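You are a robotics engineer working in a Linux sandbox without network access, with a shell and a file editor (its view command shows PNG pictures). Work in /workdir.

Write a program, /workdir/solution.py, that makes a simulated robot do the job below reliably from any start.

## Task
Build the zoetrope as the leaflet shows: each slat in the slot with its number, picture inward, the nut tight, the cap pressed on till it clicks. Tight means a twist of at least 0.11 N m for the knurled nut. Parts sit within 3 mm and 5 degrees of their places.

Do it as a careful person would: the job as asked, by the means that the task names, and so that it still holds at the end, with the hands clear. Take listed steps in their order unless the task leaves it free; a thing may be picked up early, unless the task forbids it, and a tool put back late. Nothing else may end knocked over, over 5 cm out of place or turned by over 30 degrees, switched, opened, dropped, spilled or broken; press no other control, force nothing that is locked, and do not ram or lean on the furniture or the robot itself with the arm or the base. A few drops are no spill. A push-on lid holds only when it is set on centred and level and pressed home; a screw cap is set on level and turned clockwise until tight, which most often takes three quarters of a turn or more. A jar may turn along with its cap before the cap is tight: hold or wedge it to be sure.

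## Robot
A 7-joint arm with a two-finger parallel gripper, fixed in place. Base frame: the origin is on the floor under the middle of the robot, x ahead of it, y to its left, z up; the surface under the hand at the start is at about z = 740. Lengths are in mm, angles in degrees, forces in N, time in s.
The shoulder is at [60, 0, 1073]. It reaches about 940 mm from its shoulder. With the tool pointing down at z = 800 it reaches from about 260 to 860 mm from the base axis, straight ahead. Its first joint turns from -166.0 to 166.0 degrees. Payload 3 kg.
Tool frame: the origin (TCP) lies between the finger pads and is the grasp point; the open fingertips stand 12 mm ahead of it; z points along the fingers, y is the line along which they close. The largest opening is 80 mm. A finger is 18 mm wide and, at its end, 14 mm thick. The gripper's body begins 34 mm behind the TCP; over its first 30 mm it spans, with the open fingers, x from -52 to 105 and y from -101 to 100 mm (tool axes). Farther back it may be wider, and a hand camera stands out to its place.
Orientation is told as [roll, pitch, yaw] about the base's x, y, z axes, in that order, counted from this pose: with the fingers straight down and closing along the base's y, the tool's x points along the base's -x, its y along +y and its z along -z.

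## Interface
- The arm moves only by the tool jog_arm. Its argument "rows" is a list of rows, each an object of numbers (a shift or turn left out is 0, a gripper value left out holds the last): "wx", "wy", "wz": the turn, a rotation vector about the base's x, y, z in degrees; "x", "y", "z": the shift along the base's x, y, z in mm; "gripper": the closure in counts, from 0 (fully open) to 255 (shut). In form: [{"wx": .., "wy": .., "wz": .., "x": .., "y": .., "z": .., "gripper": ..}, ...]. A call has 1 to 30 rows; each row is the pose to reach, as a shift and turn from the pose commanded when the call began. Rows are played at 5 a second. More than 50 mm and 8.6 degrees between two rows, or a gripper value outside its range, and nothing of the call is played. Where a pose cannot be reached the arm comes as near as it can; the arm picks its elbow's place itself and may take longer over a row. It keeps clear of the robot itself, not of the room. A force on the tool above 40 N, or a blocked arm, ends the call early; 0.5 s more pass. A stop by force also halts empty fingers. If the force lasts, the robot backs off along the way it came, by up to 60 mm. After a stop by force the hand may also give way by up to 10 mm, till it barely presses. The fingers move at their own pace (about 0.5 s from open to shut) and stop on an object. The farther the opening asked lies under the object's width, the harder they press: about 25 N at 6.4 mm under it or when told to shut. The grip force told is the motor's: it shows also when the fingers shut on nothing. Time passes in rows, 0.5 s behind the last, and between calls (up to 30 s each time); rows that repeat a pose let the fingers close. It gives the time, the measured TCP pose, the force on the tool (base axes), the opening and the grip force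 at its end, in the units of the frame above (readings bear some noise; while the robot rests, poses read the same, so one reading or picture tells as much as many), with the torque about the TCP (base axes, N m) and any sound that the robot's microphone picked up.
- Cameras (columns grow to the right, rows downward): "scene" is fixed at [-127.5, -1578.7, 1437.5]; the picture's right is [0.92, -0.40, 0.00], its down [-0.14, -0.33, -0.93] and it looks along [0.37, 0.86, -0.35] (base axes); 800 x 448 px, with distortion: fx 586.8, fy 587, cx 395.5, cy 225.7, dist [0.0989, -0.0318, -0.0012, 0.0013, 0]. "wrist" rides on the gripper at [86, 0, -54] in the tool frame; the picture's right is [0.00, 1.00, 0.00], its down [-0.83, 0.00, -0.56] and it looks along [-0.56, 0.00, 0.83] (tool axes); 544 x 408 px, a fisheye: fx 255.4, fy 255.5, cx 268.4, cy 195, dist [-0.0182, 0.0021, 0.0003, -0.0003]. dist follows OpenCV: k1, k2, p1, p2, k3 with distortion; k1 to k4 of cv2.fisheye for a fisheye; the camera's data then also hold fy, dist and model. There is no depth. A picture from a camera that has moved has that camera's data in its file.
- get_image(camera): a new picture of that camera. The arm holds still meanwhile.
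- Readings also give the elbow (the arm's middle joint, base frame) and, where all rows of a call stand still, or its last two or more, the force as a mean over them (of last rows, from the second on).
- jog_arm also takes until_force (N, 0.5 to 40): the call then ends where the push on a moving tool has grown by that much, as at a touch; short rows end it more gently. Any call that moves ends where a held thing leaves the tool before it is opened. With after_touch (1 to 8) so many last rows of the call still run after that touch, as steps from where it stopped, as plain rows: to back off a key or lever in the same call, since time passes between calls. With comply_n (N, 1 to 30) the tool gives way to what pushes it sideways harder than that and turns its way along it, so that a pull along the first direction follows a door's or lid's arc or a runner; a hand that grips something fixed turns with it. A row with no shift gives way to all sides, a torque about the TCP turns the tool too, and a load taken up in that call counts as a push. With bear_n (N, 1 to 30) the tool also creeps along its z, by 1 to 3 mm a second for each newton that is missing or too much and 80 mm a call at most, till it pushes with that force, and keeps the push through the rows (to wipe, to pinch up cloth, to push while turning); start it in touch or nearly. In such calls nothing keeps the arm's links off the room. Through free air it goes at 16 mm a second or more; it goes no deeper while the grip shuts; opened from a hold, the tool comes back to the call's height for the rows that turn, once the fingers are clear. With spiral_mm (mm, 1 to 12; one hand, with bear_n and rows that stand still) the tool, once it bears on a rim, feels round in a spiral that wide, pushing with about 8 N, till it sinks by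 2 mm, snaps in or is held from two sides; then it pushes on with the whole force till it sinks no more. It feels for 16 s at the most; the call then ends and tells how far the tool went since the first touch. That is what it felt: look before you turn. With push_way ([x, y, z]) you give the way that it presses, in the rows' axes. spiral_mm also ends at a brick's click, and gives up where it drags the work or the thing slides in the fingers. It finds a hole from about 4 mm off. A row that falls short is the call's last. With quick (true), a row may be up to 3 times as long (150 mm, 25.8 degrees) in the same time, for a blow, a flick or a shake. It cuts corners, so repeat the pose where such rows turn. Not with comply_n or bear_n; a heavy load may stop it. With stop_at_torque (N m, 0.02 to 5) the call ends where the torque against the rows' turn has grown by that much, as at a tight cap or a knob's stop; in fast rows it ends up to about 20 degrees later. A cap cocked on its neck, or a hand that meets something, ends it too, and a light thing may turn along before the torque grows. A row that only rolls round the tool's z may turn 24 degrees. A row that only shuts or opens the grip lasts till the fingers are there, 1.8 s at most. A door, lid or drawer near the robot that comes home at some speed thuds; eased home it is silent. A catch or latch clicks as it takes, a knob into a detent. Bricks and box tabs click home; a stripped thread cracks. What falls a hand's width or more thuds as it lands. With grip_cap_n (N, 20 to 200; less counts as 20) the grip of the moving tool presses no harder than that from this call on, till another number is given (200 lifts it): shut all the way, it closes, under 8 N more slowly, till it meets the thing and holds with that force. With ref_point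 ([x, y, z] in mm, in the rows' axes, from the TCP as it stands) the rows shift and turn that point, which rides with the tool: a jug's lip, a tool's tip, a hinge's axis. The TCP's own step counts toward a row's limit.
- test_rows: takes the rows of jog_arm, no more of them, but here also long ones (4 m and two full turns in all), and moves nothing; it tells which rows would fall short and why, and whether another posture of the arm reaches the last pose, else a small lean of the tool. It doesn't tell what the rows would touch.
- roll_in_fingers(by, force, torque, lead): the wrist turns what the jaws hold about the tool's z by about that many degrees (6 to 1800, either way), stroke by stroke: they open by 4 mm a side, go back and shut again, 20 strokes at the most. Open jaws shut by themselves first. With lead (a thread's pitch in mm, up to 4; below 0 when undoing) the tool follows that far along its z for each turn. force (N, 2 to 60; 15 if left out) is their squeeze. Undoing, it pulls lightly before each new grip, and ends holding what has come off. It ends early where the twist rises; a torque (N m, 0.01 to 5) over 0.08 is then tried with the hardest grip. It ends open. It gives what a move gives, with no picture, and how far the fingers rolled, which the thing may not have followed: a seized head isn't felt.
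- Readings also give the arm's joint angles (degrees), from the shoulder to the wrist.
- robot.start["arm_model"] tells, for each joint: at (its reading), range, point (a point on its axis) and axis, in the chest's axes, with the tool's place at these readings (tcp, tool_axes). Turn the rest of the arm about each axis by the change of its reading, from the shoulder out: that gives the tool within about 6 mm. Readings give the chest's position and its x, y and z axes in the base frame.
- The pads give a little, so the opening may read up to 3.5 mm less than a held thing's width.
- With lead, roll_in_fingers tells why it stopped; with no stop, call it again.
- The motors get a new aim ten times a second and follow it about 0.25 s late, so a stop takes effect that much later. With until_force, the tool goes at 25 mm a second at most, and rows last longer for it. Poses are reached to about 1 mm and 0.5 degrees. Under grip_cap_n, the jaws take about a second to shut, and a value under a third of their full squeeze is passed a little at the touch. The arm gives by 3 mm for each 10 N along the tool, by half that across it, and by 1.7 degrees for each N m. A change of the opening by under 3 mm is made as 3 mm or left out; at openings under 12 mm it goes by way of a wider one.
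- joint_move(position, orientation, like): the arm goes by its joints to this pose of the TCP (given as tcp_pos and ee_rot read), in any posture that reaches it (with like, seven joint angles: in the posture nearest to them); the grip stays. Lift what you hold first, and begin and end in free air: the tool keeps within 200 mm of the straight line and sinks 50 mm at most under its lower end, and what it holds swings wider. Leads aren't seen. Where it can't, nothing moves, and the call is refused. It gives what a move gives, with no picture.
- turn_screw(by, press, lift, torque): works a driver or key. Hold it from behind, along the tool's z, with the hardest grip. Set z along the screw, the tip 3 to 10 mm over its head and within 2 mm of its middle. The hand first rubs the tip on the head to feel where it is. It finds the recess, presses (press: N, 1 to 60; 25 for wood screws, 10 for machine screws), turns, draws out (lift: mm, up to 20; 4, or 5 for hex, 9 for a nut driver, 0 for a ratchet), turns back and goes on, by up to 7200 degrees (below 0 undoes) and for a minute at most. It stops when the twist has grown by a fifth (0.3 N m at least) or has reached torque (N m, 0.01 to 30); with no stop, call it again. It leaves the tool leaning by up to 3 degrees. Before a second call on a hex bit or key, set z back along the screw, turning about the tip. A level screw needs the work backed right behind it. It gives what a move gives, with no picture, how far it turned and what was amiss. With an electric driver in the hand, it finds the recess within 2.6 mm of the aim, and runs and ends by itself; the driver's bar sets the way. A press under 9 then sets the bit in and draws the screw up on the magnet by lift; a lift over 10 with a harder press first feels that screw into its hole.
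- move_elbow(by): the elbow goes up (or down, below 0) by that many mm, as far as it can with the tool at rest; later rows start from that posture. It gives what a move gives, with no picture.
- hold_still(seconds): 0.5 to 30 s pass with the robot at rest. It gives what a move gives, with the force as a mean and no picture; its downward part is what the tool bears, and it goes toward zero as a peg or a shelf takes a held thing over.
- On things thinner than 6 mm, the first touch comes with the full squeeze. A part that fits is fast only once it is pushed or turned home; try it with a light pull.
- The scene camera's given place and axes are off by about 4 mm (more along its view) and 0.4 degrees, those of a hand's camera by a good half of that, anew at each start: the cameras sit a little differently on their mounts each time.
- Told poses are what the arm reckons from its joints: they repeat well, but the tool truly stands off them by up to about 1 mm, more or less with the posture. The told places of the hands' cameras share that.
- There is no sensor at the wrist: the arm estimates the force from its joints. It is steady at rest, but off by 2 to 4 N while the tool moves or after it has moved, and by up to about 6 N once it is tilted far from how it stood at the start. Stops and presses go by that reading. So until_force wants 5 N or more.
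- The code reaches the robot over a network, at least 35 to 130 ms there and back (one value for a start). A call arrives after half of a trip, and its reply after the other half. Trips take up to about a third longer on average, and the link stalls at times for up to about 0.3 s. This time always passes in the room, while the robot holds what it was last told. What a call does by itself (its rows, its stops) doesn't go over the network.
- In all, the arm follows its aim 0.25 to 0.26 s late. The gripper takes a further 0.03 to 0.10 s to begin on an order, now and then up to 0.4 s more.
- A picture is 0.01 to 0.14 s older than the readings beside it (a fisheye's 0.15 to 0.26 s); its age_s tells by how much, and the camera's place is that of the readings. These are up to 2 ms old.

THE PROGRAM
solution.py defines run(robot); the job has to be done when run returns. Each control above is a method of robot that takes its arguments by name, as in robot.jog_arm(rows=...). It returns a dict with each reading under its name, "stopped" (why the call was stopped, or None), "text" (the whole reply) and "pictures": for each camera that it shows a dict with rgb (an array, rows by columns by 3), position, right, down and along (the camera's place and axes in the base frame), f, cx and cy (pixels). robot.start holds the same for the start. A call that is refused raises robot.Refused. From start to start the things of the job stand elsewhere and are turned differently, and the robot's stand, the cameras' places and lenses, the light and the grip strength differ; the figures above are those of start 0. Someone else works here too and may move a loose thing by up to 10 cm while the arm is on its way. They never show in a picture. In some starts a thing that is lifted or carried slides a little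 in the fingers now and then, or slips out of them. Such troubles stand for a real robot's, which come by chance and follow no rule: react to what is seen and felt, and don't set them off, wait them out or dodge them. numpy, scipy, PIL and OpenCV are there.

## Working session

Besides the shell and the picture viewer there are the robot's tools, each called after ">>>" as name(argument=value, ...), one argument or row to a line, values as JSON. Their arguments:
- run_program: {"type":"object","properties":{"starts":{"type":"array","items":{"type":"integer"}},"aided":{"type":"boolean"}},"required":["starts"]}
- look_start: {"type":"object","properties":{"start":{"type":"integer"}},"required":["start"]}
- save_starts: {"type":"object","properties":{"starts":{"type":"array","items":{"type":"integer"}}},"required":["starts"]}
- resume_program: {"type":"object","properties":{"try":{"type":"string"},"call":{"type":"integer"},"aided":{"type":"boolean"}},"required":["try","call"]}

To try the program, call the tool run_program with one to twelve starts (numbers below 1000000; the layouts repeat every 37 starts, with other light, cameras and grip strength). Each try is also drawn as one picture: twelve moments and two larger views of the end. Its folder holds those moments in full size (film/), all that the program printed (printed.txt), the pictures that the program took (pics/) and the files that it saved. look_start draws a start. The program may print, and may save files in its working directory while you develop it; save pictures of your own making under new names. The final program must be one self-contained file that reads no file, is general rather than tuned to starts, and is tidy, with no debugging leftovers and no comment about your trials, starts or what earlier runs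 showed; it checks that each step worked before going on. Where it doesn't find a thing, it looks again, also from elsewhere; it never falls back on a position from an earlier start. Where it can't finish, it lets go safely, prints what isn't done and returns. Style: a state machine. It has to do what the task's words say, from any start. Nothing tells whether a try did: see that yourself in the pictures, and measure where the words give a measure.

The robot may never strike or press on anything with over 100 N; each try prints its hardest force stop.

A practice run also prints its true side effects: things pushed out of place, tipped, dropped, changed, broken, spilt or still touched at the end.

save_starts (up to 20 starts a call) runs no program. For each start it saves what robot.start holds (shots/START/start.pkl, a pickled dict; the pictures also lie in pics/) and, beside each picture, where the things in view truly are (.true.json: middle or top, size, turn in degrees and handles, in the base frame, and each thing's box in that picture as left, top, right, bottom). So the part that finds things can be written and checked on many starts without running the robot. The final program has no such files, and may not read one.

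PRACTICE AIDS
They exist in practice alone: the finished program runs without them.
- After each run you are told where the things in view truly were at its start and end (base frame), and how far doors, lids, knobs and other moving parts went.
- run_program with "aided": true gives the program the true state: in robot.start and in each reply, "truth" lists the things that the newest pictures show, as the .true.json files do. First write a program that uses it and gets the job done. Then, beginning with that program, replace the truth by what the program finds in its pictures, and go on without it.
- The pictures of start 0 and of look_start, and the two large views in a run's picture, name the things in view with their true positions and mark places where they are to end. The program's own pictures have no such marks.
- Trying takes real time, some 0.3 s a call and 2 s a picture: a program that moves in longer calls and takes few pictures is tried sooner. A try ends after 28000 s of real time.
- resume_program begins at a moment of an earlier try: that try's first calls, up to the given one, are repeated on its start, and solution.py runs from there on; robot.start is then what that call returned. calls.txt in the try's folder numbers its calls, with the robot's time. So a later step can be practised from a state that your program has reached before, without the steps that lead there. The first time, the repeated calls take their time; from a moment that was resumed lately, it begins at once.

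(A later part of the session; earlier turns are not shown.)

>>> run_program(
  starts=[3,4,5,6,7,8,9,10,11,12,13],
  aided=true,
)

```text
start 3: the program ran to its end; ended at 59 s after 40 calls; force stops 0; side effects: none; picture: runs/007_start3/film.png
truly, at the start (base frame, mm): iron foot middle [353.0, 324.0, 809.0], turned -40.0 degrees; wooden column middle [195.0, 778.0, 758.0], turned -88.0 degrees; thrust bearing middle [364.0, 786.0, 745.0], turned -52.0 degrees; slotted drum disk middle [193.0, 495.0, 757.0], turned -57.0 degrees; picture slat middle [648.0, 290.0, 794.0], turned -43.0 degrees; picture slat middle [278.0, 642.0, 794.0], turned -45.0 degrees; picture slat middle [723.0, 218.0, 794.0], turned -43.0 degrees; picture slat middle [352.0, 569.0, 794.0], turned -45.0 degrees; picture slat middle [426.0, 496.0, 794.0], turned -45.0 degrees; picture slat middle [799.0, 147.0, 794.0], turned -43.0 degrees; picture slat middle [241.0, 678.0, 794.0], turned -45.0 degrees; picture slat middle [686.0, 254.0, 794.0], turned -43.0 degrees; picture slat middle [389.0, 532.0, 794.0], turned -45.0 degrees; picture slat middle [761.0, 183.0, 794.0], turned -43.0 degrees; picture slat middle [315.0, 605.0, 794.0], turned -45.0 degrees; picture slat middle [610.0, 325.0, 794.0], turned -43.0 degrees
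truly, at the end (base frame, mm): iron foot middle [353.0, 324.0, 809.0], turned -40.0 degrees; wooden column middle [195.0, 778.0, 758.0], turned -88.0 degrees; slotted drum disk middle [193.0, 495.0, 757.0], turned -57.0 degrees; picture slat middle [648.0, 290.0, 794.0], turned -43.0 degrees; picture slat middle [278.0, 642.0, 794.0], turned -45.0 degrees; picture slat middle [723.0, 218.0, 794.0], turned -43.0 degrees; picture slat middle [352.0, 569.0, 794.0], turned -45.0 degrees; picture slat middle [426.0, 496.0, 794.0], turned -45.0 degrees; picture slat middle [799.0, 147.0, 794.0], turned -43.0 degrees; picture slat middle [241.0, 678.0, 794.0], turned -45.0 degrees; picture slat middle [686.0, 254.0, 794.0], turned -43.0 degrees; picture slat middle [389.0, 532.0, 794.0], turned -45.0 degrees; picture slat middle [761.0, 183.0, 794.0], turned -43.0 degrees; picture slat middle [315.0, 605.0, 794.0], turned -45.0 degrees; picture slat middle [610.0, 325.0, 794.0], turned -43.0 degrees; rim hoop middle [512.0, 155.0, 747.0], turned -45.0 degrees
[75.5, 9.5, -0.5, 134.9, 0.1, 35.6, 89.9]
[46.3, 10.9, 28.2, 134.8, -8.5, 35.8, -174.0]

start 4: the program crashed; ended at 25 s after 23 calls; force stops 0; side effects: none; picture: runs/007_start4/film.png
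truly, at the start (base frame, mm): iron foot middle [178.0, 470.0, 809.0], turned -151.0 degrees; wooden column middle [-50.0, 750.0, 758.0], turned -15.0 degrees; thrust bearing middle [86.0, 380.0, 745.0], turned 71.0 degrees; slotted drum disk middle [11.0, 612.0, 757.0], turned -45.0 degrees; nylon collar middle [666.0, 318.0, 744.0], turned 159.0 degrees; picture slat middle [393.0, 456.0, 794.0], turned -47.0 degrees; picture slat middle [60.0, 821.0, 794.0], turned -39.0 degrees; picture slat middle [464.0, 380.0, 794.0], turned -47.0 degrees; picture slat middle [141.0, 756.0, 794.0], turned -39.0 degrees; picture slat middle [221.0, 690.0, 794.0], turned -39.0 degrees; picture slat middle [535.0, 304.0, 794.0], turned -47.0 degrees; picture slat middle [19.0, 854.0, 794.0], turned -39.0 degrees; picture slat middle [428.0, 418.0, 794.0], turned -47.0 degrees; picture slat middle [181.0, 723.0, 794.0], turned -39.0 degrees; picture slat middle [499.0, 342.0, 794.0], turned -47.0 degrees; picture slat middle [100.0, 789.0, 794.0], turned -39.0 degrees
truly, at the end (base frame, mm): iron foot middle [178.0, 470.0, 809.0], turned -151.0 degrees; thrust bearing middle [86.0, 380.0, 745.0], turned 71.0 degrees; slotted drum disk middle [11.0, 612.0, 757.0], turned -45.0 degrees; nylon collar middle [666.0, 318.0, 744.0], turned 159.0 degrees; picture slat middle [393.0, 456.0, 794.0], turned -47.0 degrees; picture slat middle [464.0, 380.0, 794.0], turned -47.0 degrees; picture slat middle [141.0, 756.0, 794.0], turned -39.0 degrees; picture slat middle [221.0, 690.0, 794.0], turned -39.0 degrees; picture slat middle [535.0, 304.0, 794.0], turned -47.0 degrees; picture slat middle [428.0, 418.0, 794.0], turned -47.0 degrees; picture slat middle [181.0, 723.0,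 794.0], turned -39.0 degrees; picture slat middle [499.0, 342.0, 794.0], turned -47.0 degrees; picture slat middle [357.0, 494.0, 794.0], turned -47.0 degrees; rim hoop middle [342.0, 238.0, 747.0], turned -171.0 degrees; knurled nut middle [577.0, 400.0, 747.0], turned 74.0 degrees; spindle cap middle [580.0, 164.0, 749.0], turned -76.0 degrees
Traceback (most recent call last):
  File "solution.py", line 60, in run
    polar_go(a,660,az,1060,az,20); a.pic('s%d'%(i+5))
    ~~~~~~~~^^^^^^^^^^^^^^^^^^^^^
  File "solution.py", line 52, in polar_go
    a.jog(rows)
    ~~~~~^^^^^^
  File "solution.py", line 13, in jog
    s.last=s.r.jog_arm(rows=rows,**k); return s.last
           ~~~~~~~~~~~^^^^^^^^^^^^^^^
Refused: row 1 steps farther than a row can; nothing moved

start 5: the program ran to its end; ended at 58 s after 40 calls; force stops 0; side effects: none; picture: runs/007_start5/film.png
truly, at the start (base frame, mm): iron foot middle [357.0, 440.0, 809.0], turned 38.0 degrees; wooden column middle [70.0, 754.0, 758.0], turned -118.0 degrees; thrust bearing middle [256.0, 816.0, 745.0], turned -31.0 degrees; slotted drum disk middle [139.0, 549.0, 757.0], turned -41.0 degrees; nylon collar middle [687.0, 72.0, 744.0], turned -171.0 degrees; picture slat middle [579.0, 376.0, 794.0], turned -44.0 degrees; picture slat middle [187.0, 748.0, 794.0], turned -45.0 degrees; picture slat middle [653.0, 303.0, 794.0], turned -44.0 degrees; picture slat middle [261.0, 674.0, 794.0], turned -45.0 degrees; picture slat middle [334.0, 600.0, 794.0], turned -45.0 degrees; picture slat middle [728.0, 231.0, 794.0], turned -44.0 degrees; picture slat middle [150.0, 785.0, 794.0], turned -45.0 degrees; picture slat middle [616.0, 340.0, 794.0], turned -44.0 degrees; picture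 slat middle [297.0, 637.0, 794.0], turned -45.0 degrees; picture slat middle [690.0, 267.0, 794.0], turned -44.0 degrees; picture slat middle [224.0, 711.0, 794.0], turned -45.0 degrees
truly, at the end (base frame, mm): iron foot middle [357.0, 440.0, 809.0], turned 38.0 degrees; wooden column middle [70.0, 754.0, 758.0], turned -118.0 degrees; slotted drum disk middle [139.0, 549.0, 757.0], turned -41.0 degrees; picture slat middle [579.0, 376.0, 794.0], turned -44.0 degrees; picture slat middle [187.0, 748.0, 794.0], turned -45.0 degrees; picture slat middle [261.0, 674.0, 794.0], turned -45.0 degrees; picture slat middle [334.0, 600.0, 794.0], turned -45.0 degrees; picture slat middle [150.0, 785.0, 794.0], turned -45.0 degrees; picture slat middle [297.0, 637.0, 794.0], turned -45.0 degrees; picture slat middle [224.0, 711.0, 794.0], turned -45.0 degrees; picture slat middle [541.0, 412.0, 794.0], turned -44.0 degrees; rim hoop middle [458.0, 223.0, 747.0], turned 36.0 degrees; slat holder middle [242.0, 693.0, 749.0], turned -45.0 degrees
[91.1, 15.5, -9.2, 126.3, 3.7, 38.3, 87.4]
[55.6, 17.0, 26.3, 126.0, -11.9, 39.2, -171.5]

start 6: the program crashed; ended at 25 s after 23 calls; force stops 0; side effects: none; picture: runs/007_start6/film.png
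truly, at the start (base frame, mm): iron foot middle [458.0, 329.0, 809.0], turned -72.0 degrees; wooden column middle [194.0, 668.0, 758.0], turned -25.0 degrees; thrust bearing middle [99.0, 664.0, 745.0], turned 142.0 degrees; slotted drum disk middle [255.0, 486.0, 757.0], turned -38.0 degrees; nylon collar middle [830.0, -19.0, 744.0], turned -118.0 degrees; picture slat middle [626.0, 366.0, 794.0], turned -40.0 degrees; picture slat middle [392.0, 649.0, 794.0], turned -55.0 degrees; picture slat middle [705.0, 299.0, 794.0], turned -40.0 degrees; picture slat middle [451.0, 563.0, 794.0], turned -55.0 degrees; picture slat middle [511.0, 478.0, 794.0], turned -55.0 degrees; picture slat middle [785.0, 233.0, 794.0], turned -40.0 degrees; picture slat middle [363.0, 691.0, 794.0], turned -55.0 degrees; picture slat middle [666.0, 333.0, 794.0], turned -40.0 degrees; picture slat middle [481.0, 520.0, 794.0], turned -55.0 degrees; picture slat middle [745.0, 266.0, 794.0], turned -40.0 degrees; picture slat middle [422.0, 606.0, 794.0], turned -55.0 degrees
truly, at the end (base frame, mm): iron foot middle [458.0, 329.0, 809.0], turned -72.0 degrees; wooden column middle [194.0, 668.0, 758.0], turned -25.0 degrees; thrust bearing middle [99.0, 664.0, 745.0], turned 142.0 degrees; slotted drum disk middle [255.0, 486.0, 757.0], turned -38.0 degrees; nylon collar middle [830.0, -19.0, 744.0], turned -118.0 degrees; picture slat middle [626.0, 366.0, 794.0], turned -40.0 degrees; picture slat middle [392.0, 649.0, 794.0], turned -55.0 degrees; picture slat middle [705.0, 299.0, 794.0], turned -40.0 degrees; picture slat middle [451.0, 563.0, 794.0], turned -55.0 degrees; picture slat middle [511.0, 478.0, 794.0], turned -55.0 degrees; picture slat middle [785.0,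 233.0, 794.0], turned -40.0 degrees; picture slat middle [363.0, 691.0, 794.0], turned -55.0 degrees; picture slat middle [666.0, 333.0, 794.0], turned -40.0 degrees; picture slat middle [481.0, 520.0, 794.0], turned -55.0 degrees; picture slat middle [745.0, 266.0, 794.0], turned -40.0 degrees; picture slat middle [422.0, 606.0, 794.0], turned -55.0 degrees
Traceback (most recent call last):
  File "solution.py", line 60, in run
    polar_go(a,660,az,1060,az,20); a.pic('s%d'%(i+5))
    ~~~~~~~~^^^^^^^^^^^^^^^^^^^^^
  File "solution.py", line 52, in polar_go
    a.jog(rows)
    ~~~~~^^^^^^
  File "solution.py", line 13, in jog
    s.last=s.r.jog_arm(rows=rows,**k); return s.last
           ~~~~~~~~~~~^^^^^^^^^^^^^^^
Refused: row 1 steps farther than a row can; nothing moved

start 7: the program crashed; ended at 25 s after 23 calls; force stops 0; side effects: none; picture: runs/007_start7/film.png
truly, at the start (base frame, mm): iron foot middle [562.0, 465.0, 809.0], turned -42.0 degrees; wooden column middle [137.0, 790.0, 758.0], turned -94.0 degrees; slotted drum disk middle [211.0, 519.0, 757.0], turned -40.0 degrees; nylon collar middle [612.0, 44.0, 744.0], turned 120.0 degrees; picture slat middle [682.0, 298.0, 794.0], turned -36.0 degrees; picture slat middle [284.0, 685.0, 794.0], turned -42.0 degrees; picture slat middle [766.0, 237.0, 794.0], turned -36.0 degrees; picture slat middle [361.0, 616.0, 794.0], turned -42.0 degrees; picture slat middle [439.0, 547.0, 794.0], turned -42.0 degrees; picture slat middle [851.0, 176.0, 794.0], turned -36.0 degrees; picture slat middle [245.0, 720.0, 794.0], turned -42.0 degrees; picture slat middle [724.0, 267.0, 794.0], turned -36.0 degrees; picture slat middle [400.0, 582.0, 794.0], turned -42.0 degrees;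 picture slat middle [809.0, 206.0, 794.0], turned -36.0 degrees; picture slat middle [323.0, 651.0, 794.0], turned -42.0 degrees; picture slat middle [640.0, 328.0, 794.0], turned -36.0 degrees
truly, at the end (base frame, mm): iron foot middle [562.0, 465.0, 809.0], turned -42.0 degrees; wooden column middle [137.0, 790.0, 758.0], turned -94.0 degrees; thrust bearing middle [379.0, 717.0, 745.0], turned 103.0 degrees; slotted drum disk middle [211.0, 519.0, 757.0], turned -40.0 degrees; nylon collar middle [612.0, 44.0, 744.0], turned 120.0 degrees; picture slat middle [682.0, 298.0, 794.0], turned -36.0 degrees; picture slat middle [284.0, 685.0, 794.0], turned -42.0 degrees; picture slat middle [766.0, 237.0, 794.0], turned -36.0 degrees; picture slat middle [361.0, 616.0, 794.0], turned -42.0 degrees; picture slat middle [439.0, 547.0, 794.0], turned -42.0 degrees; picture slat middle [851.0, 176.0, 794.0], turned -36.0 degrees; picture slat middle [245.0, 720.0, 794.0], turned -42.0 degrees; picture slat middle [724.0, 267.0, 794.0], turned -36.0 degrees; picture slat middle [400.0, 582.0, 794.0], turned -42.0 degrees; picture slat middle [809.0, 206.0, 794.0], turned -36.0 degrees; picture slat middle [323.0, 651.0, 794.0], turned -42.0 degrees
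Traceback (most recent call last):
  File "solution.py", line 60, in run
    polar_go(a,660,az,1060,az,20); a.pic('s%d'%(i+5))
    ~~~~~~~~^^^^^^^^^^^^^^^^^^^^^
  File "solution.py", line 52, in polar_go
    a.jog(rows)
    ~~~~~^^^^^^
  File "solution.py", line 13, in jog
    s.last=s.r.jog_arm(rows=rows,**k); return s.last
           ~~~~~~~~~~~^^^^^^^^^^^^^^^
Refused: row 1 steps farther than a row can; nothing moved

start 8: the program ran to its end; ended at 59 s after 40 calls; force stops 0; side effects: none; picture: runs/007_start8/film.png
truly, at the start (base frame, mm): iron foot middle [376.0, 419.0, 809.0], turned 114.0 degrees; wooden column middle [246.0, 739.0, 758.0], turned 68.0 degrees; slotted drum disk middle [84.0, 493.0, 757.0], turned -45.0 degrees; nylon collar middle [666.0, 27.0, 744.0], turned 88.0 degrees; picture slat middle [580.0, 329.0, 794.0], turned -39.0 degrees; picture slat middle [134.0, 735.0, 794.0], turned -51.0 degrees; picture slat middle [661.0, 264.0, 794.0], turned -39.0 degrees; picture slat middle [199.0, 654.0, 794.0], turned -51.0 degrees; picture slat middle [265.0, 572.0, 794.0], turned -51.0 degrees; picture slat middle [742.0, 199.0, 794.0], turned -39.0 degrees; picture slat middle [102.0, 775.0, 794.0], turned -51.0 degrees; picture slat middle [620.0, 297.0, 794.0], turned -39.0 degrees; picture slat middle [232.0, 613.0, 794.0], turned -51.0 degrees; picture slat middle [702.0, 232.0, 794.0], turned -39.0 degrees; picture slat middle [167.0, 694.0, 794.0], turned -51.0 degrees; picture slat middle [539.0, 362.0, 794.0], turned -39.0 degrees
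truly, at the end (base frame, mm): iron foot middle [376.0, 419.0, 809.0], turned 114.0 degrees; wooden column middle [246.0, 739.0, 758.0], turned 68.0 degrees; thrust bearing middle [-59.0, 710.0, 745.0], turned -67.0 degrees; slotted drum disk middle [84.0, 493.0, 757.0], turned -45.0 degrees; picture slat middle [580.0, 329.0, 794.0], turned -39.0 degrees; picture slat middle [134.0, 735.0, 794.0], turned -51.0 degrees; picture slat middle [199.0, 654.0, 794.0], turned -51.0 degrees; picture slat middle [265.0, 572.0, 794.0], turned -51.0 degrees; picture slat middle [102.0, 775.0, 794.0], turned -51.0 degrees; picture slat middle [620.0, 297.0, 794.0], turned -39.0 degrees; picture slat middle [232.0, 613.0, 794.0], turned -51.0 degrees; picture slat middle [167.0, 694.0, 794.0], turned -51.0 degrees; rim hoop middle [457.0, 180.0, 747.0], turned -47.0 degrees; slat holder middle [183.0, 674.0, 749.0], turned -51.0 degrees
[79.1, 7.0, 8.0, 138.4, -2.3, 34.8, 91.9]
[54.7, 8.3, 31.9, 138.3, -7.6, 35.1, -174.6]

start 9: the program ran to its end; ended at 57 s after 40 calls; force stops 0; side effects: none; picture: runs/007_start9/film.png
truly, at the start (base frame, mm): iron foot middle [436.0, 422.0, 809.0], turned -51.0 degrees; wooden column middle [-6.0, 646.0, 758.0], turned -36.0 degrees; thrust bearing middle [118.0, 690.0, 745.0], turned 112.0 degrees; slotted drum disk middle [227.0, 545.0, 757.0], turned 75.0 degrees; picture slat middle [617.0, 440.0, 794.0], turned -43.0 degrees; picture slat middle [259.0, 799.0, 794.0], turned -45.0 degrees; picture slat middle [693.0, 368.0, 794.0], turned -43.0 degrees; picture slat middle [332.0, 725.0, 794.0], turned -45.0 degrees; picture slat middle [406.0, 652.0, 794.0], turned -45.0 degrees; picture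 slat middle [768.0, 297.0, 794.0], turned -43.0 degrees; picture slat middle [222.0, 836.0, 794.0], turned -45.0 degrees; picture slat middle [655.0, 404.0, 794.0], turned -43.0 degrees; picture slat middle [369.0, 688.0, 794.0], turned -45.0 degrees; picture slat middle [731.0, 333.0, 794.0], turned -43.0 degrees; picture slat middle [296.0, 762.0, 794.0], turned -45.0 degrees; picture slat middle [579.0, 475.0, 794.0], turned -43.0 degrees
truly, at the end (base frame, mm): iron foot middle [436.0, 422.0, 809.0], turned -51.0 degrees; wooden column middle [-6.0, 646.0, 758.0], turned -36.0 degrees; thrust bearing middle [118.0, 690.0, 745.0], turned 112.0 degrees; slotted drum disk middle [227.0, 545.0, 757.0], turned 75.0 degrees; picture slat middle [617.0, 440.0, 794.0], turned -43.0 degrees; picture slat middle [259.0, 799.0, 794.0], turned -45.0 degrees; picture slat middle [693.0, 368.0, 794.0], turned -43.0 degrees; picture slat middle [332.0, 725.0, 794.0], turned -45.0 degrees; picture slat middle [406.0, 652.0, 794.0], turned -45.0 degrees; picture slat middle [768.0, 297.0, 794.0], turned -43.0 degrees; picture slat middle [222.0, 836.0, 794.0], turned -45.0 degrees; picture slat middle [655.0, 404.0, 794.0], turned -43.0 degrees; picture slat middle [369.0, 688.0, 794.0], turned -45.0 degrees; picture slat middle [731.0, 333.0, 794.0], turned -43.0 degrees; picture slat middle [296.0, 762.0, 794.0], turned -45.0 degrees; picture slat middle [579.0, 475.0, 794.0], turned -43.0 degrees
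[97.2, 19.0, -24.4, 122.8, 11.8, 40.3, 82.0]
[57.9, 18.1, 15.2, 122.8, -7.1, 40.1, -175.4]

start 10: the program ran to its end; ended at 57 s after 40 calls; force stops 0; side effects: none; picture: runs/007_start10/film.png
truly, at the start (base frame, mm): iron foot middle [295.0, 403.0, 809.0], turned -26.0 degrees; slotted drum disk middle [143.0, 553.0, 757.0], turned -46.0 degrees; nylon collar middle [523.0, 35.0, 744.0], turned -53.0 degrees; picture slat middle [580.0, 345.0, 794.0], turned -37.0 degrees; picture slat middle [191.0, 767.0, 794.0], turned -52.0 degrees; picture slat middle [663.0, 283.0, 794.0], turned -37.0 degrees; picture slat middle [255.0, 685.0, 794.0], turned -52.0 degrees; picture slat middle [319.0, 603.0, 794.0], turned -52.0 degrees; picture slat middle [746.0, 220.0, 794.0], turned -37.0 degrees; picture slat middle [159.0, 808.0, 794.0], turned -52.0 degrees; picture slat middle [621.0, 314.0, 794.0], turned -37.0 degrees; picture slat middle [287.0, 644.0, 794.0], turned -52.0 degrees; picture slat middle [704.0, 251.0, 794.0], turned -37.0 degrees; picture slat middle [223.0, 726.0, 794.0], turned -52.0 degrees; picture slat middle [538.0, 377.0, 794.0], turned -37.0 degrees; rim hoop middle [442.0, 234.0, 747.0], turned 124.0 degrees
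truly, at the end (base frame, mm): iron foot middle [295.0, 403.0, 809.0], turned -26.0 degrees; wooden column middle [-37.0, 661.0, 758.0], turned -160.0 degrees; thrust bearing middle [48.0, 828.0, 745.0], turned -168.0 degrees; slotted drum disk middle [143.0, 553.0, 757.0], turned -46.0 degrees; picture slat middle [580.0, 345.0, 794.0], turned -37.0 degrees; picture slat middle [191.0, 767.0, 794.0], turned -52.0 degrees; picture slat middle [663.0, 283.0, 794.0], turned -37.0 degrees; picture slat middle [255.0, 685.0, 794.0], turned -52.0 degrees; picture slat middle [319.0, 603.0, 794.0], turned -52.0 degrees; picture slat middle [746.0, 220.0, 794.0], turned -37.0 degrees; picture slat middle [159.0, 808.0, 794.0], turned -52.0 degrees; picture slat middle [621.0, 314.0, 794.0], turned -37.0 degrees; picture slat middle [287.0, 644.0, 794.0], turned -52.0 degrees; picture slat middle [704.0, 251.0, 794.0], turned -37.0 degrees; picture slat middle [223.0, 726.0, 794.0], turned -52.0 degrees; picture slat middle [538.0, 377.0, 794.0], turned -37.0 degrees
[95.2, 16.4, -13.8, 125.3, 6.3, 38.8, 85.9]
[59.4, 17.2, 22.2, 125.1, -10.4, 39.3, -172.8]

start 11: the program ran to its end; ended at 59 s after 40 calls; force stops 0; side effects: none; picture: runs/007_start11/film.png
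truly, at the start (base frame, mm): iron foot middle [459.0, 259.0, 809.0], turned -55.0 degrees; wooden column middle [130.0, 492.0, 758.0], turned 174.0 degrees; slotted drum disk middle [275.0, 399.0, 757.0], turned -152.0 degrees; nylon collar middle [740.0, 38.0, 744.0], turned 159.0 degrees; picture slat middle [643.0, 290.0, 794.0], turned -48.0 degrees; picture slat middle [296.0, 642.0, 794.0], turned -37.0 degrees; picture slat middle [712.0, 212.0, 794.0], turned -48.0 degrees; picture slat middle [379.0, 579.0, 794.0], turned -37.0 degrees; picture slat middle [463.0, 517.0, 794.0], turned -37.0 degrees; picture slat middle [782.0, 135.0, 794.0], turned -48.0 degrees; picture slat middle [254.0, 673.0, 794.0], turned -37.0 degrees; picture slat middle [678.0, 251.0, 794.0], turned -48.0 degrees; picture slat middle [421.0, 548.0, 794.0], turned -37.0 degrees; picture slat middle [747.0, 173.0, 794.0], turned -48.0 degrees; picture slat middle [338.0, 611.0, 794.0], turned -37.0 degrees; picture slat middle [609.0, 329.0, 794.0], turned -48.0 degrees
truly, at the end (base frame, mm): iron foot middle [459.0, 259.0, 809.0], turned -55.0 degrees; wooden column middle [130.0, 492.0, 758.0], turned 174.0 degrees; thrust bearing middle [158.0, 557.0, 745.0], turned 173.0 degrees; slotted drum disk middle [275.0, 399.0, 757.0], turned -152.0 degrees; picture slat middle [643.0, 290.0, 794.0], turned -48.0 degrees; picture slat middle [296.0, 642.0, 794.0], turned -37.0 degrees; picture slat middle [712.0, 212.0, 794.0], turned -48.0 degrees; picture slat middle [379.0, 579.0, 794.0], turned -37.0 degrees; picture slat middle [463.0, 517.0, 794.0], turned -37.0 degrees; picture slat middle [782.0, 135.0, 794.0], turned -48.0 degrees; picture slat middle [254.0, 673.0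, 794.0], turned -37.0 degrees; picture slat middle [678.0, 251.0, 794.0], turned -48.0 degrees; picture slat middle [421.0, 548.0, 794.0], turned -37.0 degrees; picture slat middle [747.0, 173.0, 794.0], turned -48.0 degrees; picture slat middle [338.0, 611.0, 794.0], turned -37.0 degrees; picture slat middle [609.0, 329.0, 794.0], turned -48.0 degrees
[48.8, 1.2, 12.8, 146.5, -0.4, 32.1, 90.5]
[41.0, 1.4, 20.6, 146.5, -1.0, 32.1, -179.2]

start 12: the program ran to its end; ended at 60 s after 40 calls; force stops 0; side effects: none; picture: runs/007_start12/film.png
truly, at the start (base frame, mm): iron foot middle [375.0, 322.0, 809.0], turned 73.0 degrees; wooden column middle [108.0, 622.0, 758.0], turned 71.0 degrees; slotted drum disk middle [223.0, 470.0, 757.0], turned -45.0 degrees; nylon collar middle [674.0, 43.0, 744.0], turned 22.0 degrees; picture slat middle [622.0, 344.0, 794.0], turned -46.0 degrees; picture slat middle [326.0, 676.0, 794.0], turned -43.0 degrees; picture slat middle [695.0, 270.0, 794.0], turned -46.0 degrees; picture slat middle [403.0, 605.0, 794.0], turned -43.0 degrees; picture slat middle [479.0, 534.0, 794.0], turned -43.0 degrees; picture slat middle [768.0, 196.0, 794.0], turned -46.0 degrees; picture slat middle [288.0, 712.0, 794.0], turned -43.0 degrees; picture slat middle [658.0, 307.0, 794.0], turned -46.0 degrees; picture slat middle [441.0, 570.0, 794.0], turned -43.0 degrees; picture slat middle [731.0, 233.0, 794.0], turned -46.0 degrees; picture slat middle [365.0, 641.0, 794.0], turned -43.0 degrees; picture slat middle [585.0, 381.0, 794.0], turned -46.0 degrees
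truly, at the end (base frame, mm): iron foot middle [375.0, 322.0, 809.0], turned 73.0 degrees; wooden column middle [108.0, 622.0, 758.0], turned 71.0 degrees; thrust bearing middle [178.0, 637.0, 745.0], turned 74.0 degrees; slotted drum disk middle [223.0, 470.0, 757.0], turned -45.0 degrees; picture slat middle [622.0, 344.0, 794.0], turned -46.0 degrees; picture slat middle [326.0, 676.0, 794.0], turned -43.0 degrees; picture slat middle [695.0, 270.0, 794.0], turned -46.0 degrees; picture slat middle [403.0, 605.0, 794.0], turned -43.0 degrees; picture slat middle [479.0, 534.0, 794.0], turned -43.0 degrees; picture slat middle [768.0, 196.0, 794.0], turned -46.0 degrees; picture slat middle [288.0, 712.0, 794.0], turned -43.0 degrees; picture slat middle [658.0, 307.0, 794.0], turned -46.0 degrees; picture slat middle [441.0, 570.0, 794.0], turned -43.0 degrees; picture slat middle [731.0, 233.0, 794.0], turned -46.0 degrees; picture slat middle [365.0, 641.0, 794.0], turned -43.0 degrees; picture slat middle [585.0, 381.0, 794.0], turned -46.0 degrees
[42.2, 8.4, 28.2, 137.9, -6.5, 34.8, 94.8]
[6.2, 17.7, 63.3, 136.5, -25.9, 38.5, -161.5]

start 13: the program ran to its end; ended at 58 s after 40 calls; force stops 0; side effects: none; picture: runs/007_start13/film.png
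truly, at the start (base frame, mm): iron foot middle [455.0, 307.0, 809.0], turned 147.0 degrees; wooden column middle [108.0, 658.0, 758.0], turned -151.0 degrees; thrust bearing middle [338.0, 433.0, 745.0], turned -93.0 degrees; slotted drum disk middle [153.0, 381.0, 757.0], turned 128.0 degrees; nylon collar middle [597.0, -101.0, 744.0], turned -133.0 degrees; picture slat middle [669.0, 238.0, 794.0], turned -48.0 degrees; picture slat middle [230.0, 665.0, 794.0], turned -39.0 degrees; picture slat middle [739.0, 162.0, 794.0], turned -48.0 degrees; picture slat middle [310.0, 599.0, 794.0], turned -39.0 degrees; picture slat middle [391.0, 532.0, 794.0], turned -39.0 degrees; picture slat middle [809.0, 85.0, 794.0], turned -48.0 degrees; picture slat middle [190.0, 698.0, 794.0], turned -39.0 degrees; picture slat middle [704.0, 200.0, 794.0], turned -48.0 degrees; picture slat middle [351.0, 565.0, 794.0], turned -39.0 degrees; picture slat middle [774.0, 123.0, 794.0], turned -48.0 degrees; picture slat middle [270.0, 632.0, 794.0], turned -39.0 degrees
truly, at the end (base frame, mm): iron foot middle [455.0, 307.0, 809.0], turned 147.0 degrees; wooden column middle [108.0, 658.0, 758.0], turned -151.0 degrees; thrust bearing middle [338.0, 433.0, 745.0], turned -93.0 degrees; slotted drum disk middle [153.0, 381.0, 757.0], turned 128.0 degrees; picture slat middle [669.0, 238.0, 794.0], turned -48.0 degrees; picture slat middle [230.0, 665.0, 794.0], turned -39.0 degrees; picture slat middle [739.0, 162.0, 794.0], turned -48.0 degrees; picture slat middle [310.0, 599.0, 794.0], turned -39.0 degrees; picture slat middle [391.0, 532.0, 794.0], turned -39.0 degrees; picture slat middle [190.0, 698.0, 794.0], turned -39.0 degrees; picture slat middle [351.0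, 565.0, 794.0], turned -39.0 degrees; picture slat middle [270.0, 632.0, 794.0], turned -39.0 degrees; picture slat middle [634.0, 277.0, 794.0], turned -48.0 degrees; rim hoop middle [544.0, 102.0, 747.0], turned -39.0 degrees; slat holder middle [290.0, 615.0, 749.0], turned -39.0 degrees
[57.3, -8.0, 20.0, 157.4, 5.7, 30.4, 86.3]
[81.9, -7.8, -5.9, 157.4, -1.6, 30.3, -178.9]
```

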